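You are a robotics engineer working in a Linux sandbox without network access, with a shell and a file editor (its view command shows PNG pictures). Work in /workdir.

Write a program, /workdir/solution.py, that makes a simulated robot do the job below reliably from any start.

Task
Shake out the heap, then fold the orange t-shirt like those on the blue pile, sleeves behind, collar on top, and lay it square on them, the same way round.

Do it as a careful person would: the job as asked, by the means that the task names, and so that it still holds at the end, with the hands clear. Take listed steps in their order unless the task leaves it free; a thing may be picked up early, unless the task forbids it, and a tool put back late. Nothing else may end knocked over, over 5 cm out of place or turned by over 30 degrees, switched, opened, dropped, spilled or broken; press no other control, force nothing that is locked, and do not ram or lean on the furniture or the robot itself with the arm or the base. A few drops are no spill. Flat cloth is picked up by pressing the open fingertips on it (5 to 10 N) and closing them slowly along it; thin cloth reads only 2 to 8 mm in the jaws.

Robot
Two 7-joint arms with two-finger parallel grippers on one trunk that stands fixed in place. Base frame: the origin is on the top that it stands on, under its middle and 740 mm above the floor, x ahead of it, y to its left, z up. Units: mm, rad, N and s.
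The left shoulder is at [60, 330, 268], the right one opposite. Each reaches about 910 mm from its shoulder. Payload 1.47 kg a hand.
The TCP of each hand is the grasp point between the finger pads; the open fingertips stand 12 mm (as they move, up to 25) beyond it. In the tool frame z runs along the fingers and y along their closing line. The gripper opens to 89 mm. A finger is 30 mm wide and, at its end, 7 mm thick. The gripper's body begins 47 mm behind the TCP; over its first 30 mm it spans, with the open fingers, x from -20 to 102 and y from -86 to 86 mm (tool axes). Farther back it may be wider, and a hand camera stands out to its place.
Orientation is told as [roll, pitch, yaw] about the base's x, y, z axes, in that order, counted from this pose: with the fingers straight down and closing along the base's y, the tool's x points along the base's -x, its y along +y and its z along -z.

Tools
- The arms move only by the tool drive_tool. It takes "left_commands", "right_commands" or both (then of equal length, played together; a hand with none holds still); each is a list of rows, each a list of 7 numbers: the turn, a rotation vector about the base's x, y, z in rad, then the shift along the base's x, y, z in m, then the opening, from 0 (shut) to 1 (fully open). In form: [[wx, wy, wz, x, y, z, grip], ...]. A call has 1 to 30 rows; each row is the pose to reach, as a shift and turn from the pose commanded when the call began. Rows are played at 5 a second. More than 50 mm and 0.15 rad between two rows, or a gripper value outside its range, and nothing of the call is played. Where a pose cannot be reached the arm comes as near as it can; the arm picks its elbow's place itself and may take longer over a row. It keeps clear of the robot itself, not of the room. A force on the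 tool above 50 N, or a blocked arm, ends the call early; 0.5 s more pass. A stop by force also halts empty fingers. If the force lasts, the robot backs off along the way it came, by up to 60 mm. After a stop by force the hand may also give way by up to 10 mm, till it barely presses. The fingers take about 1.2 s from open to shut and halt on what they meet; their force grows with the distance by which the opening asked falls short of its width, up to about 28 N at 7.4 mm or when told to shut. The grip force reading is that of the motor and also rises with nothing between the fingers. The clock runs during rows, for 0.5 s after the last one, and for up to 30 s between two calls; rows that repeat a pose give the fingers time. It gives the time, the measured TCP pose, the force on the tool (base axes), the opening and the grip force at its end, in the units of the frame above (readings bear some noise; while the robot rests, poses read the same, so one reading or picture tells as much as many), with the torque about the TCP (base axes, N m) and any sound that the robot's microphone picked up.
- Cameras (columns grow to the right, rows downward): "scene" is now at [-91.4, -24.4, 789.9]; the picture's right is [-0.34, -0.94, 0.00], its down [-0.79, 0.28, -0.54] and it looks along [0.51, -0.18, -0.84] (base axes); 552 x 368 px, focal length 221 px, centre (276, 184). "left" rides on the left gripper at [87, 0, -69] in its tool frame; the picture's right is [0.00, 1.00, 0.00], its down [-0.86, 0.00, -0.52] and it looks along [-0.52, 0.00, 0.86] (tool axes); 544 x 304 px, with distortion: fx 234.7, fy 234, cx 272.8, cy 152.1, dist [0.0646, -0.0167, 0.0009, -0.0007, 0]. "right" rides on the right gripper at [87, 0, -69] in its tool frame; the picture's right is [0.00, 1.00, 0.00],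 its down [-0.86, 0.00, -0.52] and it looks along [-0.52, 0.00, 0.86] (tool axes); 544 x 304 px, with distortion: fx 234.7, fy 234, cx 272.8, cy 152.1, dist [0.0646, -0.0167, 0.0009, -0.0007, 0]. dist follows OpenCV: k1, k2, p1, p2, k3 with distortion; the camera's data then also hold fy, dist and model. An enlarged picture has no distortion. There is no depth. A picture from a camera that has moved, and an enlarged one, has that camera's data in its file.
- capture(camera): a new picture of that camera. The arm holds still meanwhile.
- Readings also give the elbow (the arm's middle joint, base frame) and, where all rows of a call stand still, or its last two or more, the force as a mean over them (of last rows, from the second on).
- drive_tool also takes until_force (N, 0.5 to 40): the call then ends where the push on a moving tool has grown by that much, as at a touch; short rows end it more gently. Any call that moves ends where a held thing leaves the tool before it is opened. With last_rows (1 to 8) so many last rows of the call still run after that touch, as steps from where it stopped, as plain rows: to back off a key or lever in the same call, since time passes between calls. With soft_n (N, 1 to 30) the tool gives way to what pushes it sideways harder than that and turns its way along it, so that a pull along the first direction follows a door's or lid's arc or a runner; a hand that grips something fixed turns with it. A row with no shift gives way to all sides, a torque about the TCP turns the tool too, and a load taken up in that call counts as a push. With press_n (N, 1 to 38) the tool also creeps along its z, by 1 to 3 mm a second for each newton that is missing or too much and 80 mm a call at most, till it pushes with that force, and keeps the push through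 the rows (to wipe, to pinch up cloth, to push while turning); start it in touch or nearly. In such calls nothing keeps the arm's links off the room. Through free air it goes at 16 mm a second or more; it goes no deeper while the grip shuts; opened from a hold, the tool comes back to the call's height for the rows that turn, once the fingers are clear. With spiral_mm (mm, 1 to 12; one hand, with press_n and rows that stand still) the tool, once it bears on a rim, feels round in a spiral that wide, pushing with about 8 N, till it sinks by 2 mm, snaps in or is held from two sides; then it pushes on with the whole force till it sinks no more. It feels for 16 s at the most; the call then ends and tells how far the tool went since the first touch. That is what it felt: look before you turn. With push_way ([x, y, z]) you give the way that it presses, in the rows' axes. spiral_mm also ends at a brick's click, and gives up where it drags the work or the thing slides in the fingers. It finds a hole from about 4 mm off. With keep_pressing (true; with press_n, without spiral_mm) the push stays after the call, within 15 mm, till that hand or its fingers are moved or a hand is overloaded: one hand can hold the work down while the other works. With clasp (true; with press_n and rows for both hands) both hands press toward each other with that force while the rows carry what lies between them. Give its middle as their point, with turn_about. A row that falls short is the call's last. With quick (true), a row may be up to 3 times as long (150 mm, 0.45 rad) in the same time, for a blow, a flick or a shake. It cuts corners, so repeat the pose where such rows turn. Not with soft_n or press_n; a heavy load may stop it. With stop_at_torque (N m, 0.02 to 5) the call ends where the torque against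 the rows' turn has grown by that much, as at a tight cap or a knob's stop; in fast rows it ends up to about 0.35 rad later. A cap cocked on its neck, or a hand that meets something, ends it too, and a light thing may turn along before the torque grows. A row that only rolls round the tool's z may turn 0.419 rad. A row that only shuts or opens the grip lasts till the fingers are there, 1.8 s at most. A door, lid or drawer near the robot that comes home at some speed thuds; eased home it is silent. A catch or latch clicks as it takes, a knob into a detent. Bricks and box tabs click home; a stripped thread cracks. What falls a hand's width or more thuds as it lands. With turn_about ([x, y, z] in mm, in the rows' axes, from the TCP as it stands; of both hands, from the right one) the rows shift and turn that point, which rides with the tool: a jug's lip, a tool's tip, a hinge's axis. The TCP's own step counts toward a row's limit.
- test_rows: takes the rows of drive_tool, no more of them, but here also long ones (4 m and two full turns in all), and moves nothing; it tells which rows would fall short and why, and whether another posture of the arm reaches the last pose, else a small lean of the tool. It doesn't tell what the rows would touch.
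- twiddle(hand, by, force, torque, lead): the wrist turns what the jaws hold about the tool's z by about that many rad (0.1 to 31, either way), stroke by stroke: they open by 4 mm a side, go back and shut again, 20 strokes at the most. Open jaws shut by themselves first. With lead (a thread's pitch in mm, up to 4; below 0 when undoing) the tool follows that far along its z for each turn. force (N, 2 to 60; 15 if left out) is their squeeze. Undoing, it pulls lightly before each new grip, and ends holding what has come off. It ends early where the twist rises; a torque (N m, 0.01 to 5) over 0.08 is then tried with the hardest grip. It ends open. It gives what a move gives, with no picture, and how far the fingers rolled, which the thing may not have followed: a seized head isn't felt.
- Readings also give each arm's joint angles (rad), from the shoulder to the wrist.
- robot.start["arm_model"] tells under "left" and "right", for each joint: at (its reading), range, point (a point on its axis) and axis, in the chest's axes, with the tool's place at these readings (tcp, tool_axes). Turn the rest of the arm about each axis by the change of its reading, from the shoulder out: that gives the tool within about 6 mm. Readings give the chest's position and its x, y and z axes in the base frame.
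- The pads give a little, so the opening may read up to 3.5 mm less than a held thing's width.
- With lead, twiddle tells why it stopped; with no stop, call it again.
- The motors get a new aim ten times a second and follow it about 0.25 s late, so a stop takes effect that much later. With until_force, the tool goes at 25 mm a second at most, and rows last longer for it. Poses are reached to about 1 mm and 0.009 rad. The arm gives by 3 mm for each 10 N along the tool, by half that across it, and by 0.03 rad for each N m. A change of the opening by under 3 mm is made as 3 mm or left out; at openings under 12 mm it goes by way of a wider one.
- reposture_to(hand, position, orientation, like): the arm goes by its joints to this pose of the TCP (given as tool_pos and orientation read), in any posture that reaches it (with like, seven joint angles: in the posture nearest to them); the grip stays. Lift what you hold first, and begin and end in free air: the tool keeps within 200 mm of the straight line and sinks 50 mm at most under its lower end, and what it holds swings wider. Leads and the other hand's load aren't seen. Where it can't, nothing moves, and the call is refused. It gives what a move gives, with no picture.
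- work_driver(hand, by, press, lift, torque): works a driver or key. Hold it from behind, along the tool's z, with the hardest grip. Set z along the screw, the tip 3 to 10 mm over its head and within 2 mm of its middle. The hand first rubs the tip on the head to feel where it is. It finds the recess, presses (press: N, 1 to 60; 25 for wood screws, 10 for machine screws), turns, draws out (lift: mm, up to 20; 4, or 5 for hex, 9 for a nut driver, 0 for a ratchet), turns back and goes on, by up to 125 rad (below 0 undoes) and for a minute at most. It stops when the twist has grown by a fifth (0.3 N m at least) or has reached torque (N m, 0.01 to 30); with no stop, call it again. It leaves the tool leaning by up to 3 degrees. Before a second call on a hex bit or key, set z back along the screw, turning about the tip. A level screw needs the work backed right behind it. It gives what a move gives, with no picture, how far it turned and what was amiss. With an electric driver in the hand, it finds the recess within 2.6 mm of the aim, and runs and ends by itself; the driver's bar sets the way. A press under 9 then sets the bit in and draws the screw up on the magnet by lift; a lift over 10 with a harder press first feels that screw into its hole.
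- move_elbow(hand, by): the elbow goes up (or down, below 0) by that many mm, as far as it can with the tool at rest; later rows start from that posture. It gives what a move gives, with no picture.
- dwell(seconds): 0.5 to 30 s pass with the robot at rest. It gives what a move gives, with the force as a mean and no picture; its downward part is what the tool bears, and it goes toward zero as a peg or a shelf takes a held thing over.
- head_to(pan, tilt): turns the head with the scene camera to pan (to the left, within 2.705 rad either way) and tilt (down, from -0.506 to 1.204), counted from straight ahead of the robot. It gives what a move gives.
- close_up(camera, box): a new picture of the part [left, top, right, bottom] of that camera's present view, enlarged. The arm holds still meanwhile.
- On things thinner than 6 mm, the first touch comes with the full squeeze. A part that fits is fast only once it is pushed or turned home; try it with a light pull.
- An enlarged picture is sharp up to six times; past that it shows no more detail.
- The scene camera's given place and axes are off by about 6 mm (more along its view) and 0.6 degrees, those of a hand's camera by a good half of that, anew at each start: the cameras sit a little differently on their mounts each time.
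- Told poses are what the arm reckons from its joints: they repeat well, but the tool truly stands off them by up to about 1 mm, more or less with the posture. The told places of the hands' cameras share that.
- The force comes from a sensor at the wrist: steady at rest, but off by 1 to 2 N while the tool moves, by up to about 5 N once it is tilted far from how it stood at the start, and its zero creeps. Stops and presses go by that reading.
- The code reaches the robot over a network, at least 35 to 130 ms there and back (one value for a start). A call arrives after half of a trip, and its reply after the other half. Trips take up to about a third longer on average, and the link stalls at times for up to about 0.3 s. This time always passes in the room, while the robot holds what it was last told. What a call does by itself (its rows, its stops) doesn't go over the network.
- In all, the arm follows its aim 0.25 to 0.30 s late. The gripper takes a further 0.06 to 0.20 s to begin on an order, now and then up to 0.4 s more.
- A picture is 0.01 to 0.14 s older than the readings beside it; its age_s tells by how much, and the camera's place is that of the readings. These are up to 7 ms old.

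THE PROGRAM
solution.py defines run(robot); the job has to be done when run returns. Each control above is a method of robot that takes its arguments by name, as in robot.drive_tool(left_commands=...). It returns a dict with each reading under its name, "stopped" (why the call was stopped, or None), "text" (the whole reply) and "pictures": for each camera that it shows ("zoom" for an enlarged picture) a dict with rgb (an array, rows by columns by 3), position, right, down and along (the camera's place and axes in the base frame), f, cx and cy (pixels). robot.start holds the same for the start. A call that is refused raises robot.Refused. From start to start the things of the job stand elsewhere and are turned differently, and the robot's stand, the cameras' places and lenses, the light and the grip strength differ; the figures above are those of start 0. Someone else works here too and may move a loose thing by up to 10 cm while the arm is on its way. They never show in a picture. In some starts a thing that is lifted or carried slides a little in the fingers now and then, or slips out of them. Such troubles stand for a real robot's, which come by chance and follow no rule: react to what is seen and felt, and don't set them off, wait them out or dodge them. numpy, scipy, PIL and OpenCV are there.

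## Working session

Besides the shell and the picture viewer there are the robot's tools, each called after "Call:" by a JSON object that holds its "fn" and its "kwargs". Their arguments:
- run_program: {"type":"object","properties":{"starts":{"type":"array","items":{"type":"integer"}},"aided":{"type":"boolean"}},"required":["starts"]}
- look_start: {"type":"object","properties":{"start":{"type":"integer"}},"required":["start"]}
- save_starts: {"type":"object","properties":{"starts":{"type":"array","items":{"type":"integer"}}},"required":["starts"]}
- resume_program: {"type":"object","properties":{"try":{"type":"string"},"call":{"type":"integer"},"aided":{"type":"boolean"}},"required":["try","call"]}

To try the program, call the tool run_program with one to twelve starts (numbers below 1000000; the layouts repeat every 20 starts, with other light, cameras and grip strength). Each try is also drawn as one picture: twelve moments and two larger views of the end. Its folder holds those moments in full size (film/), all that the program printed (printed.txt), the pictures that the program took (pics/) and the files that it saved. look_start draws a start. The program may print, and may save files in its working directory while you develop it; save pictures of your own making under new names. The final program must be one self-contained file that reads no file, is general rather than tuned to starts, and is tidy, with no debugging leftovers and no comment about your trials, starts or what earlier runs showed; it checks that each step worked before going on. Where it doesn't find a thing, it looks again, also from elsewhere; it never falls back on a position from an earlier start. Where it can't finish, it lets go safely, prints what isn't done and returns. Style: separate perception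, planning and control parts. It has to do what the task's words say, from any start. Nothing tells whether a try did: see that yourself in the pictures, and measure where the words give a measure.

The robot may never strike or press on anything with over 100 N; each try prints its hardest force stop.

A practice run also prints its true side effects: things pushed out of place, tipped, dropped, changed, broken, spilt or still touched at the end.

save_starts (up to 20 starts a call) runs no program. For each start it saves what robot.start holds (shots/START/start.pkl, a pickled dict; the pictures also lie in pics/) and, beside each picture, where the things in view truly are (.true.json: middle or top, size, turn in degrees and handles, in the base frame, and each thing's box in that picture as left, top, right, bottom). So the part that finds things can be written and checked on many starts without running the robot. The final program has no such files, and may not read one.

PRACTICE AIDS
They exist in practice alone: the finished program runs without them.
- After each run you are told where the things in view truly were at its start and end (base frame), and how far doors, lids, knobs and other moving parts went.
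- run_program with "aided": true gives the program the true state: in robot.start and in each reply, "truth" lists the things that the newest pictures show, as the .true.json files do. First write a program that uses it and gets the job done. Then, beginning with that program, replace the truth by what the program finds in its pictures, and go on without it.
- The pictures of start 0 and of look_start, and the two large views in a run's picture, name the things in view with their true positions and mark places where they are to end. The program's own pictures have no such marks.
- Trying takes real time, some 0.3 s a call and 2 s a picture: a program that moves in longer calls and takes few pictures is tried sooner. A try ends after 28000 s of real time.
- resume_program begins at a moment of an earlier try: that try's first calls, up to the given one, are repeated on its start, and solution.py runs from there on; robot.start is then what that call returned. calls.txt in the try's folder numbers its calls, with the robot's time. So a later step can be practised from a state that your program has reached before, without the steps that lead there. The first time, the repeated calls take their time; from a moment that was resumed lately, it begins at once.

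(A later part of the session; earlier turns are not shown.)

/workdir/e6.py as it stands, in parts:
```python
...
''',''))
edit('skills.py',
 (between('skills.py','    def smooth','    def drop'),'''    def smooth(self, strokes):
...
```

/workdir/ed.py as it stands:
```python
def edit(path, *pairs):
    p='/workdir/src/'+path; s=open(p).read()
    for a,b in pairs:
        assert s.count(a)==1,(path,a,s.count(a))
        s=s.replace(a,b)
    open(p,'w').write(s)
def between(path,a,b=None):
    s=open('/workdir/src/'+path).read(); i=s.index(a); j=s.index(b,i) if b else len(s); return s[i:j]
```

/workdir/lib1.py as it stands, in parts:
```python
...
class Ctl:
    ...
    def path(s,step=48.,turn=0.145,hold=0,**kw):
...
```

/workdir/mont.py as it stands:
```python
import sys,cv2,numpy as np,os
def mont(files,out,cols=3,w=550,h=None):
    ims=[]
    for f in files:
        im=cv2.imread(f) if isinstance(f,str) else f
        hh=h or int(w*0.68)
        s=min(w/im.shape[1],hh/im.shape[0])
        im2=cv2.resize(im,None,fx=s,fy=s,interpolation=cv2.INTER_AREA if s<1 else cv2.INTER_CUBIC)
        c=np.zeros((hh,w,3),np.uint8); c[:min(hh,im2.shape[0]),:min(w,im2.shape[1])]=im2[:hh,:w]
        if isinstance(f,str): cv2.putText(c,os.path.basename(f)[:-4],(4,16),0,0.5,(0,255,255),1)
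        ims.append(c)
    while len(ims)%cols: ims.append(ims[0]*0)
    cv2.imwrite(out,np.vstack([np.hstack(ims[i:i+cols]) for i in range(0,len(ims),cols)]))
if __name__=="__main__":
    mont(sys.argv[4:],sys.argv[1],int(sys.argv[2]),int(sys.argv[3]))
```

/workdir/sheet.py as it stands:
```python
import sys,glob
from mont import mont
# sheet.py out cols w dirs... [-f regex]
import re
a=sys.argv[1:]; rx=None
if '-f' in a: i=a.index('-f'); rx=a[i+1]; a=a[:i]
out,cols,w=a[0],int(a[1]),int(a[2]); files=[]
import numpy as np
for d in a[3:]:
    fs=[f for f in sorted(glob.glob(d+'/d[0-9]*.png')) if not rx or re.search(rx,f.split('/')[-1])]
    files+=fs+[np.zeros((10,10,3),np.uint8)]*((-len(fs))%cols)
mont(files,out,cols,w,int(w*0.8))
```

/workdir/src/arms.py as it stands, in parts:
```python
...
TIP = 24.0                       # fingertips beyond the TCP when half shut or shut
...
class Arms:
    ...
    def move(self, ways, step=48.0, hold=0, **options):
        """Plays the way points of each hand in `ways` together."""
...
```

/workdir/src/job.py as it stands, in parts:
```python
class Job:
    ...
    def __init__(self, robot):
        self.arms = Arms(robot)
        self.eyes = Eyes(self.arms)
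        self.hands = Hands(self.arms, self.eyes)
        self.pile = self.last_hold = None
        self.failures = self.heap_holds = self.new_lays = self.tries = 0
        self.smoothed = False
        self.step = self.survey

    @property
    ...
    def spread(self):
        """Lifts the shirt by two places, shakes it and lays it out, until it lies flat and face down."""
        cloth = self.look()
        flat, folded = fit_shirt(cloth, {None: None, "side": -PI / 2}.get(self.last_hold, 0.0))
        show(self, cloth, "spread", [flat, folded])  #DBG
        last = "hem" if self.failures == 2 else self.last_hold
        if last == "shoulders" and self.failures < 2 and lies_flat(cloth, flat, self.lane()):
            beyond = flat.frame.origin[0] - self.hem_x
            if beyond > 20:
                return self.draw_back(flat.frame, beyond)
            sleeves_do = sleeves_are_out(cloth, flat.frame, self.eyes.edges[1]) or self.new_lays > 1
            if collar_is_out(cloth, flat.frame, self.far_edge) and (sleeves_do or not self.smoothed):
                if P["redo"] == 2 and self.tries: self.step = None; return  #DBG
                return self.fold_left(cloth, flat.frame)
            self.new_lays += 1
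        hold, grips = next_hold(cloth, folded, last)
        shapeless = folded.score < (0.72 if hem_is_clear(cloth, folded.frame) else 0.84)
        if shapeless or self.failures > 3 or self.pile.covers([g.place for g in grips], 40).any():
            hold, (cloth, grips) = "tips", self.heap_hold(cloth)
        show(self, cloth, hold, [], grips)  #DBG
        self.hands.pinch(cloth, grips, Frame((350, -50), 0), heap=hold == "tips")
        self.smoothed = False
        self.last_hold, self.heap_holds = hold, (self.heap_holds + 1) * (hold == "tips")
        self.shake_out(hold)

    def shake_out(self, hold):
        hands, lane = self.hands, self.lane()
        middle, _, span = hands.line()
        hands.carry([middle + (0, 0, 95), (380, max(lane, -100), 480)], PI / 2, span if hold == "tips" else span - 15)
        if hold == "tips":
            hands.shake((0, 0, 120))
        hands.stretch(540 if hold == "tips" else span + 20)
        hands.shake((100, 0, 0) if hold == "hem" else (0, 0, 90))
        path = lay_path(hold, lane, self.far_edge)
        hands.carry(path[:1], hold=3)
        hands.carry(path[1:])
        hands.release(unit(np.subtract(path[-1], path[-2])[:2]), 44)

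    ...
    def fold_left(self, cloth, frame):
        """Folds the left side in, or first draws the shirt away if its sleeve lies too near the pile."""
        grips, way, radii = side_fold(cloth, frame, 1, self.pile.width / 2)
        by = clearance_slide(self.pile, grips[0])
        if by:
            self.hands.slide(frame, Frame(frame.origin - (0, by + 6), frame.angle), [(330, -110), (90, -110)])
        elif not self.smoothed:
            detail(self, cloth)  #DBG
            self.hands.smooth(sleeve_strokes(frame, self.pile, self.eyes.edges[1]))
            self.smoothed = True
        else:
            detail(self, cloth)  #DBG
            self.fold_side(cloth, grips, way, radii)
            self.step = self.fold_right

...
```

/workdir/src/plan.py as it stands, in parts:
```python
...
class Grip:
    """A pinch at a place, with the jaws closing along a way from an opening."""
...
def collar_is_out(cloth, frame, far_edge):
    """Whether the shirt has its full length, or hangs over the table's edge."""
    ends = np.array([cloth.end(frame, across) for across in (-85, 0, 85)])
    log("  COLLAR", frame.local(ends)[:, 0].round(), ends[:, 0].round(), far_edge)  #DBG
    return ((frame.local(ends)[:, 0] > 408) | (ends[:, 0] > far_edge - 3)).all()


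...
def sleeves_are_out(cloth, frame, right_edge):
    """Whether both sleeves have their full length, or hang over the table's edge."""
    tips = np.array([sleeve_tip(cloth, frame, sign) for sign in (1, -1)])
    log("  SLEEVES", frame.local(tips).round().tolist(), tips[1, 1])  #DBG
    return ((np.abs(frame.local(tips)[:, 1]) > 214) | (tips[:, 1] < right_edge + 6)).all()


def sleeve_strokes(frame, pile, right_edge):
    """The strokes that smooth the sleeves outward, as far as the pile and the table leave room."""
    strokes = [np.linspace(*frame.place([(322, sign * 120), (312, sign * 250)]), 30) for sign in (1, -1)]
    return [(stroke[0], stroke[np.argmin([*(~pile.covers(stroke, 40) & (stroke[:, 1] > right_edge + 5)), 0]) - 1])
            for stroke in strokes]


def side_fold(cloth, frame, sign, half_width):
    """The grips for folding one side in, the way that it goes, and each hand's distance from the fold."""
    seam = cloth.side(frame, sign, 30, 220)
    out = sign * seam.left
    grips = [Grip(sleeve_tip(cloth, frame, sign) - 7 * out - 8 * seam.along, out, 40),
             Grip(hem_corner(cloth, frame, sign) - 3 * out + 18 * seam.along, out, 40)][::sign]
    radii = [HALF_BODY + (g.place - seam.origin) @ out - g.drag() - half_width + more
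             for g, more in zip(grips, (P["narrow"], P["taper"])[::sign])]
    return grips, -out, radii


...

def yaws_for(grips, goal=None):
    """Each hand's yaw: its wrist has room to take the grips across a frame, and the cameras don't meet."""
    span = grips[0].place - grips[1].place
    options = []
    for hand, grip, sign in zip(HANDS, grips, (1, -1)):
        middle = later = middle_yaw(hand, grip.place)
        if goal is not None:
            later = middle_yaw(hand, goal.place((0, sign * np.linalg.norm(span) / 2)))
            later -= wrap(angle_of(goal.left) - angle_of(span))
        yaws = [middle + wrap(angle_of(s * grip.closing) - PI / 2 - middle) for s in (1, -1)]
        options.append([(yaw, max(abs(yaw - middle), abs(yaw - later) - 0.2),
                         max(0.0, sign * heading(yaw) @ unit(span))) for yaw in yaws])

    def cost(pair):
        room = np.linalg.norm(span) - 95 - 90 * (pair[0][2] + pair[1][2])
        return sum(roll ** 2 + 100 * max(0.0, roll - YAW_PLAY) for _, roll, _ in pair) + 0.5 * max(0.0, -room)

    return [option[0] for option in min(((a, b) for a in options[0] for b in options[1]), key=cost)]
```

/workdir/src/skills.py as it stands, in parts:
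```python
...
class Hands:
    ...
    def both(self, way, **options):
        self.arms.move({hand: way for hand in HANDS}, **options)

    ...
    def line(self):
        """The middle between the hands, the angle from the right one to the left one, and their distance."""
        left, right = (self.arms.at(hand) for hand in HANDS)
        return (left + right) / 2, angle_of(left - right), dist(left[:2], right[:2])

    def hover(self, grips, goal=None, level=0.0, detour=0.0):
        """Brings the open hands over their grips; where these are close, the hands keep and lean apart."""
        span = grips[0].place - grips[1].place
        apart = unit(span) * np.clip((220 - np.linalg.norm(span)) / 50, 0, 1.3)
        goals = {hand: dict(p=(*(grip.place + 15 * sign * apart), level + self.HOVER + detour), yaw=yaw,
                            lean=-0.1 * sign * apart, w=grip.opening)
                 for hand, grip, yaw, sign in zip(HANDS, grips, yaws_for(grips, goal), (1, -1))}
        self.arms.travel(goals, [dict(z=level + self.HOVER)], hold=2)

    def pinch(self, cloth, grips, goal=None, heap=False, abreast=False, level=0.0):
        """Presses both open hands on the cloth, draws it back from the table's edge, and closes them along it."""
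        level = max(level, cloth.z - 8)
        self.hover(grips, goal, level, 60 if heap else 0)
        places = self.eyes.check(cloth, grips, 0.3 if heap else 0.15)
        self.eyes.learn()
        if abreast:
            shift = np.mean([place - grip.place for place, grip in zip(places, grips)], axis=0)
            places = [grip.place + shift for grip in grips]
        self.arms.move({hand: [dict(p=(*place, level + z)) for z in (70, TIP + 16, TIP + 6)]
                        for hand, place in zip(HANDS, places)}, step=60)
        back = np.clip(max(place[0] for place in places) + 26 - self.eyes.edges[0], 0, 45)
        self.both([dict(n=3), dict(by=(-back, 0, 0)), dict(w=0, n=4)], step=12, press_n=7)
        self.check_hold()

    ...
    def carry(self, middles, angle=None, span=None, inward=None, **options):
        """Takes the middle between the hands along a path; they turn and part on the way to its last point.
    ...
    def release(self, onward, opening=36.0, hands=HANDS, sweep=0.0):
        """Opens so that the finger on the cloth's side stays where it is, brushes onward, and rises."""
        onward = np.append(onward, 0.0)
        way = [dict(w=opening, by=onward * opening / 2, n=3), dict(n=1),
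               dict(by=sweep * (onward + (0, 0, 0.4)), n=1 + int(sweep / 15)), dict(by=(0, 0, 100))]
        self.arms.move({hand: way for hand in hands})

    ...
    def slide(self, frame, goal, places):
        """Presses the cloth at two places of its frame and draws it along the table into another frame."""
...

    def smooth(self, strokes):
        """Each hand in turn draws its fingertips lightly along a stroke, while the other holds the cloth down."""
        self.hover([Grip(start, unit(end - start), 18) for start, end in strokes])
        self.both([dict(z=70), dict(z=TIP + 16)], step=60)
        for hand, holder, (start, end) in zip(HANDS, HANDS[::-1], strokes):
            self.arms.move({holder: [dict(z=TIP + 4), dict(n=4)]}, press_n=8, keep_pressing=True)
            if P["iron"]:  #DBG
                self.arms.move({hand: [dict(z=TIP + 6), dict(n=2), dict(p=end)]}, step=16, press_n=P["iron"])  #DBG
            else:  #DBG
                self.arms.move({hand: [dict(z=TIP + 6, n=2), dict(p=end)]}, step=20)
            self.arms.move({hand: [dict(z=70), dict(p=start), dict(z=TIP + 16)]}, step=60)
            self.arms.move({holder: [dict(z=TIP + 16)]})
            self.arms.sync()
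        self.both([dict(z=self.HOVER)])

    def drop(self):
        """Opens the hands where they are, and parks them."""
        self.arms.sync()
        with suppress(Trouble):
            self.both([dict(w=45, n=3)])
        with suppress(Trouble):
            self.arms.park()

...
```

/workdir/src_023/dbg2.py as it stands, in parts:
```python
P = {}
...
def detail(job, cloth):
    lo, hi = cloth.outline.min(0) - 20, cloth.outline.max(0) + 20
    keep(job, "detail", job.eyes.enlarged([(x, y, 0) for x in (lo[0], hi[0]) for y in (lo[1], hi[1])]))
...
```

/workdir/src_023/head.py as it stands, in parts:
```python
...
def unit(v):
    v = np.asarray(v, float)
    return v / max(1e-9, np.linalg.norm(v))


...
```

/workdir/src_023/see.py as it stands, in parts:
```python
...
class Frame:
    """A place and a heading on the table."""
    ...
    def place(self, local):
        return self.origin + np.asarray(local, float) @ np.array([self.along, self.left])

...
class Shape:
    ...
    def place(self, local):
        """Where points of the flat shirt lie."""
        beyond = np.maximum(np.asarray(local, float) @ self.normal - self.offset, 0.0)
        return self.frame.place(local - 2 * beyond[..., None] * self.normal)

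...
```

View /workdir/s.png

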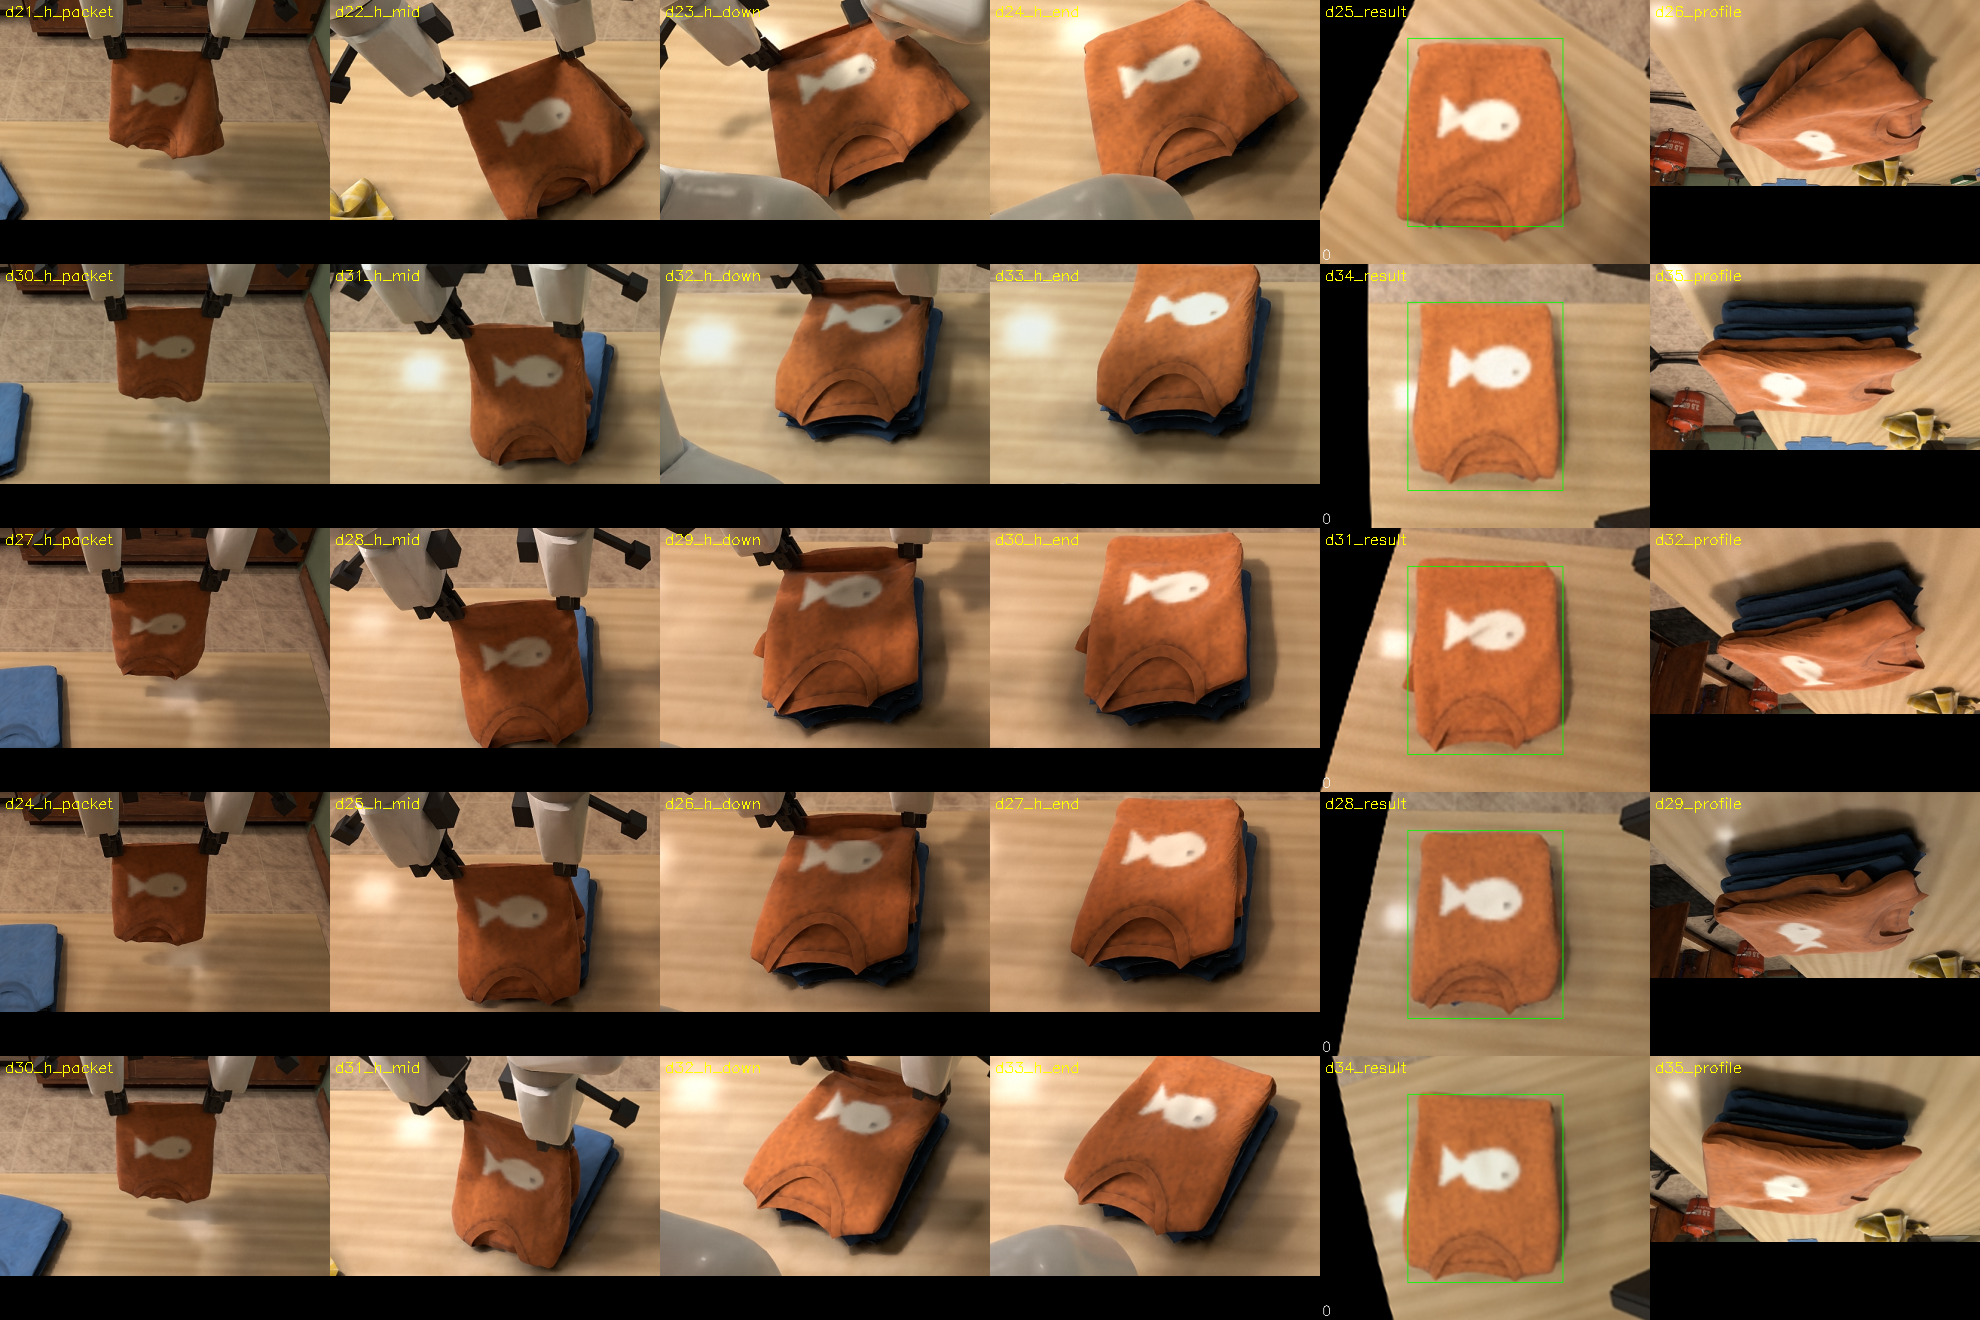

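```bash
cd /workdir && python3 sheet.py s.png 6 330 runs/025_start{480,503,526,550,574,595} -f 'detail'
```

```text
(no output)
```

View /workdir/s.png

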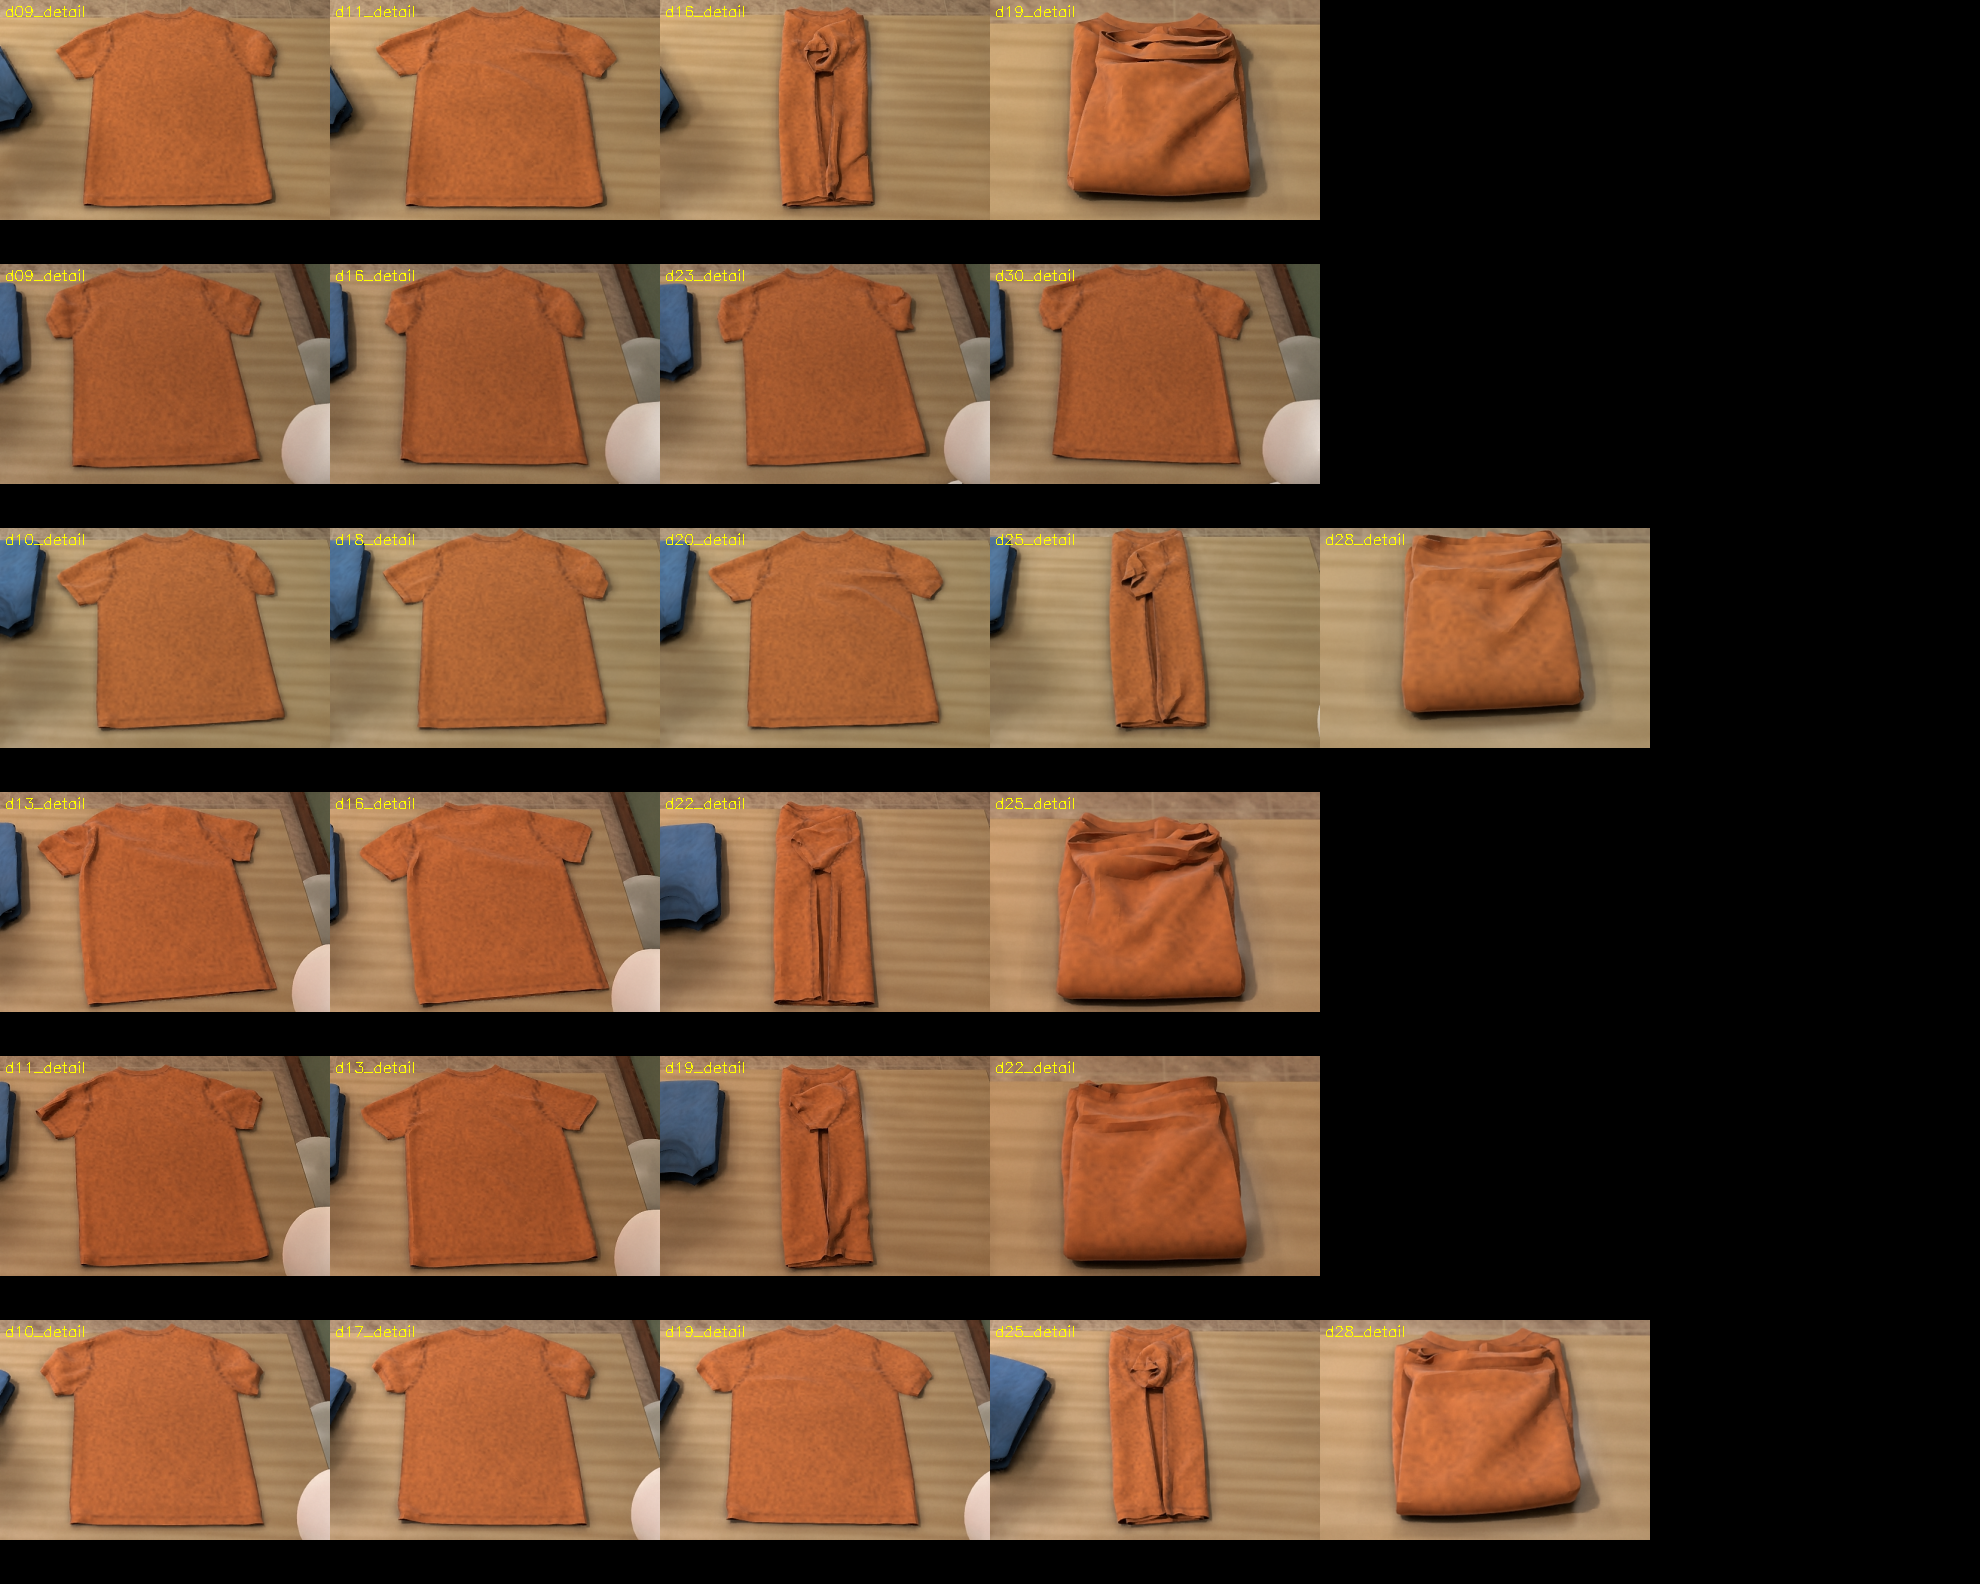

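```bash
cd /workdir && cp -r src src_025 && cat > e7.py <<'E'
from ed import edit, between
edit('plan.py',
 (between('plan.py','def sleeve_strokes','def side_fold'),''),
 ('def yaws_for(grips, goal=None):','def yaws_for(grips, goal, nearer):'),
 ("and the cameras don't meet.\"\"\"","and the cameras don't meet\n    when the hands come nearer.\"\"\""),
 ('room = np.linalg.norm(span) - 95 -','room = np.linalg.norm(span) - nearer - 95 -'))
edit('skills.py',
 (between('skills.py','    def smooth','    def drop'),'''    def untuck(self, frame):
        """Draws each sleeve inward along the table, so that a cuff rolled under it comes out, and back again."""
        self.hover([Grip(place, frame.along, 30) for place in frame.place([(330, 138), (330, -138)])], nearer=130)
        self.both([dict(z=70), dict(z=TIP + 16), dict(z=TIP + 6)], step=60)
        by, still = np.append(P["tuck"] * frame.left, 0.0), dict(n=1)
        ways = {"left": [dict(n=3), dict(by=-by), dict(by=by), still, still],
                "right": [dict(n=3), still, still, dict(by=by), dict(by=-by)]}
        if P["together"]: ways = {"left": ways["left"][:3], "right": ways["right"][:1] + ways["right"][3:]}  #DBG
        self.arms.move(ways, step=20, press_n=4)
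        self.both([dict(by=(0, 0, 95))])

'''),
 ('def hover(self, grips, goal=None, level=0.0, detour=0.0):','def hover(self, grips, goal=None, level=0.0, detour=0.0, nearer=0.0):'),
 ('yaws_for(grips, goal), (1, -1))','yaws_for(grips, goal, nearer), (1, -1))'),
 ('abreast=False, level=0.0):','abreast=False, level=0.0, nearer=0.0):'),
 ('self.hover(grips, goal, level, 60 if heap else 0)','self.hover(grips, goal, level, 60 if heap else 0, nearer)'))
edit('job.py',
 ('self.hands.smooth(sleeve_strokes(frame, self.pile, self.eyes.edges[1]))','self.hands.untuck(frame)'),
 ('heap=hold == "tips")','heap=hold == "tips", nearer=P["inlay"] * 1.3 * (hold == "shoulders"))'),
 ('''        hands.carry(path[1:])
        hands.release(unit(''','''        if hold == "shoulders" and P["inlay"]:  #DBG
            span = hands.line()[2]  #DBG
            hands.carry(path[1:-1]); hands.carry(path[-1:], span=span - P["inlay"], step=25); hands.carry(path[-1:], span=span, step=20)  #DBG
        else:  #DBG
            hands.carry(path[1:])
        hands.release(unit('''),
 (between('job.py','            sleeves_do =','        hold, grips = next_hold'),'''            sleeves_do = sleeves_are_out(cloth, flat.frame, self.eyes.edges[1]) or self.new_lays > 1
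            if self.smoothed and self.cycles < P["cycles"]:  #DBG
                self.cycles += 1; last = "hem"; detail(self, cloth)  #DBG
            elif collar_is_out(cloth, flat.frame, self.far_edge) and (sleeves_do or not self.smoothed):
                if P["redo"] == 2 and self.tries: self.step = None; return  #DBG
                return self.fold_left(cloth, flat.frame)
            self.new_lays += 1
'''),
 ('        self.smoothed = False\n        self.step = self.survey','        self.smoothed = False\n        self.cycles = 0  #DBG\n        self.step = self.survey'),
 ('''        if by:
            self.hands.slide(frame, Frame(frame.origin - (0, by + 6), frame.angle), [(330, -110), (90, -110)])
        elif not self.smoothed:
            detail(self, cloth)  #DBG
            self.hands.untuck(frame)
            self.smoothed = True
''','''        if not self.smoothed:
            detail(self, cloth)  #DBG
            self.hands.untuck(frame)
            self.smoothed = True
        elif by:
            detail(self, cloth)  #DBG
            self.hands.slide(frame, Frame(frame.origin - (0, by + 6), frame.angle), [(330, -110), (90, -110)])
'''))
E
python3 e7.py && cat > src/var.py <<'E'
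FIRST_RUN = 18
VARIANTS = dict(inset=[5], open=[36], low=[18], sweep=[25], taut=[4], brush=[15], short=[0.3], shoulder=[152], redo=[0], steps=[22],
  more=[-5], past=[-15], narrow=[5], taper=[19], inward=[0.13], resume=["fold_half"], last=["fold"], edge=[0],
  cycles=[2], inlay=[0, 0, 0, 0, 100, 100], tuck=[100, 70, 100, 70, 80, 80], together=[0, 1, 0, 1, 0, 0])
E
sed -i 's/cycles=\[2\]/cycles=[0]/' src/var.py; sh b.sh;  python3 mock.py 583 354 228 77 2>&1 | tail -3; grep -E "SHOW|TROUBLE|Error" tmp/mock_start583/log.txt | cut -c1-30 | tr '\n' ';'; sed -i 's/cycles=\[0\]/cycles=[2]/' src/var.py; sh b.sh
```

```text
lanes -150.0 -10.0 0.0
[]
mock ok 253.20000000000024
  SHOW 1 spread 0.340 0.527 [ ;  SHOW 2 tips  print 0.0;  SHOW 3 spread 0.844 0.997 [ ;  SHOW 4 hem  print 0.0;  SHOW 5 spread 0.997 0.997 [ ;  SHOW 6 shoulders  print 0.0;  SHOW 7 spread 0.997 0.998 [ ;  SHOW 8 spread 0.997 0.997 [ ;  SHOW 10 spread 0.997 0.997 [;  SHOW 12 side 108 63 print 0.;  SHOW 13 left folded 0.997 [ ;  SHOW 14 left folded 0.997 [1;  SHOW 15 side 61 108 print 0.;  SHOW 16 strip 446 184 97 pri;  SHOW 18 half 186 print 0.0;  SHOW 19 packet 236 184 94 pr;  SHOW 21 stack 231 print 0.0;
```

Call:
{"fn": "run_program", "kwargs": {"starts": [603,636,657,678,699,711], "aided": true}}

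```text
start 603: the program ran to its end; ended at 530 s after 306 calls; force stops 0; side effects: none; picture: runs/026_start603/film.png
truly, at the start (base frame, mm): orange t-shirt middle [392.0, -119.0, 32.0], its own corners (two of the hem, then the upper outer ends) [[471.0, -115.0, 1.0], [399.0, -124.0, 1.0], [343.0, -21.0, 1.0], [447.0, -196.0, 1.0]], the middle of its top edge [308.0, -97.0, 5.0], 20% lying open; folded blue t-shirt middle [419.0, 251.0, 31.0], turned 96.0 degrees; folded blue t-shirt middle [407.0, 242.0, 10.0], turned 93.0 degrees
truly, at the end (base frame, mm): orange t-shirt middle [433.0, 251.0, 54.0], its own corners (two of the hem, then the upper outer ends) [[358.0, 165.0, 44.0], [358.0, 306.0, 49.0], [379.0, 208.0, 57.0], [367.0, 261.0, 45.0]], the middle of its top edge [312.0, 243.0, 43.0], 31% lying open; folded blue t-shirt middle [419.0, 251.0, 31.0], turned 96.0 degrees; folded blue t-shirt middle [407.0, 242.0, 10.0], turned 93.0 degrees; yellow dish towel middle [180.0, 691.0, 29.0], its own corners [[67.0, 745.0, 6.0], [165.0, 699.0, 1.0], [259.0, 643.0, 1.0], [150.0, 630.0, 1.0]], 16% lying open
[]

start 636: the program ran to its end; ended at 600 s after 330 calls; force stops 1, the hardest at 50 N; side effects: none; picture: runs/026_start636/film.png
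truly, at the start (base frame, mm): orange t-shirt middle [392.0, -119.0, 32.0], its own corners (two of the hem, then the upper outer ends) [[471.0, -115.0, 1.0], [399.0, -124.0, 1.0], [343.0, -21.0, 1.0], [447.0, -196.0, 1.0]], the middle of its top edge [308.0, -97.0, 5.0], 20% lying open; folded blue t-shirt middle [405.0, 191.0, 31.0], turned 90.0 degrees; folded blue t-shirt middle [395.0, 188.0, 10.0], turned 88.0 degrees
truly, at the end (base frame, mm): orange t-shirt middle [419.0, 191.0, 56.0], its own corners (two of the hem, then the upper outer ends) [[330.0, 156.0, 46.0], [344.0, 229.0, 56.0], [394.0, 161.0, 62.0], [393.0, 250.0, 54.0]], the middle of its top edge [304.0, 199.0, 43.0], 26% lying open; folded blue t-shirt middle [405.0, 191.0, 31.0], turned 90.0 degrees; yellow dish towel middle [180.0, 691.0, 29.0], its own corners [[67.0, 745.0, 6.0], [165.0, 699.0, 1.0], [259.0, 643.0, 1.0], [150.0, 630.0, 1.0]], 16% lying open; folded blue t-shirt middle [395.0, 188.0, 10.0], turned 88.0 degrees
stopped in row 7 (right hand): the force on the tool passed 
[]

start 657: the program ran to its end; ended at 511 s after 294 calls; force stops 0; side effects: none; picture: runs/026_start657/film.png
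truly, at the start (base frame, mm): orange t-shirt middle [392.0, -119.0, 32.0], its own corners (two of the hem, then the upper outer ends) [[471.0, -115.0, 1.0], [399.0, -124.0, 1.0], [343.0, -21.0, 1.0], [447.0, -196.0, 1.0]], the middle of its top edge [308.0, -97.0, 5.0], 20% lying open
truly, at the end (base frame, mm): orange t-shirt middle [406.0, 364.0, 54.0], its own corners (two of the hem, then the upper outer ends) [[365.0, 299.0, 44.0], [319.0, 370.0, 47.0], [371.0, 301.0, 56.0], [342.0, 369.0, 50.0]], the middle of its top edge [300.0, 292.0, 43.0], 31% lying open; folded blue t-shirt middle [388.0, 360.0, 31.0], turned 117.0 degrees; folded blue t-shirt middle [381.0, 355.0, 10.0], turned 114.0 degrees; yellow dish towel middle [180.0, 691.0, 29.0], its own corners [[67.0, 745.0, 6.0], [165.0, 699.0, 1.0], [259.0, 643.0, 1.0], [150.0, 630.0, 1.0]], 16% lying open
[]

start 678: the program ran to its end; ended at 547 s after 319 calls; force stops 0; side effects: none; picture: runs/026_start678/film.png
truly, at the start (base frame, mm): orange t-shirt middle [392.0, -119.0, 32.0], its own corners (two of the hem, then the upper outer ends) [[471.0, -115.0, 1.0], [399.0, -124.0, 1.0], [343.0, -21.0, 1.0], [447.0, -196.0, 1.0]], the middle of its top edge [308.0, -97.0, 5.0], 20% lying open
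truly, at the end (base frame, mm): orange t-shirt middle [405.0, 326.0, 56.0], its own corners (two of the hem, then the upper outer ends) [[307.0, 318.0, 49.0], [363.0, 404.0, 53.0], [342.0, 306.0, 70.0], [402.0, 383.0, 53.0]], the middle of its top edge [303.0, 379.0, 43.0], 28% lying open; folded blue t-shirt middle [395.0, 329.0, 31.0], turned 60.0 degrees; folded blue t-shirt middle [387.0, 326.0, 10.0], turned 58.0 degrees; yellow dish towel middle [180.0, 691.0, 29.0], its own corners [[67.0, 745.0, 6.0], [165.0, 699.0, 1.0], [259.0, 643.0, 1.0], [150.0, 630.0, 1.0]], 16% lying open
[]

start 699: the program ran to its end; ended at 543 s after 313 calls; force stops 0; side effects: none; picture: runs/026_start699/film.png
truly, at the start (base frame, mm): orange t-shirt middle [392.0, -119.0, 32.0], its own corners (two of the hem, then the upper outer ends) [[471.0, -115.0, 1.0], [399.0, -124.0, 1.0], [343.0, -21.0, 1.0], [447.0, -196.0, 1.0]], the middle of its top edge [308.0, -97.0, 5.0], 20% lying open
truly, at the end (base frame, mm): orange t-shirt middle [389.0, 333.0, 55.0], its own corners (two of the hem, then the upper outer ends) [[330.0, 289.0, 46.0], [315.0, 368.0, 47.0], [337.0, 292.0, 56.0], [337.0, 377.0, 54.0]], the middle of its top edge [262.0, 310.0, 43.0], 30% lying open; folded blue t-shirt middle [370.0, 333.0, 31.0], turned 98.0 degrees; folded blue t-shirt middle [359.0, 323.0, 10.0], turned 95.0 degrees; yellow dish towel middle [181.0, 691.0, 29.0], its own corners [[67.0, 745.0, 6.0], [165.0, 699.0, 1.0], [259.0, 643.0, 1.0], [150.0, 630.0, 1.0]], 16% lying open
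[]

start 711: the program ran to its end; ended at 620 s after 364 calls; force stops 0; side effects: none; picture: runs/026_start711/film.png
truly, at the start (base frame, mm): orange t-shirt middle [398.0, -101.0, 32.0], its own corners (two of the hem, then the upper outer ends) [[319.0, -105.0, 1.0], [391.0, -96.0, 1.0], [447.0, -199.0, 1.0], [343.0, -24.0, 1.0]], the middle of its top edge [482.0, -123.0, 5.0], 20% lying open; folded blue t-shirt middle [374.0, 275.0, 31.0], turned 101.0 degrees; folded blue t-shirt middle [364.0, 263.0, 10.0], turned 98.0 degrees
truly, at the end (base frame, mm): orange t-shirt middle [385.0, 268.0, 51.0], its own corners (two of the hem, then the upper outer ends) [[337.0, 168.0, 10.0], [323.0, 311.0, 48.0], [328.0, 237.0, 48.0], [312.0, 184.0, 43.0]], the middle of its top edge [256.0, 280.0, 42.0], 36% lying open; folded blue t-shirt middle [364.0, 263.0, 10.0], turned 98.0 degrees; yellow dish towel middle [180.0, 691.0, 29.0], its own corners [[67.0, 745.0, 6.0], [165.0, 699.0, 1.0], [259.0, 643.0, 1.0], [150.0, 630.0, 1.0]], 16% lying open
["its edges are off the pile's", "its size is not the pile's"]
```

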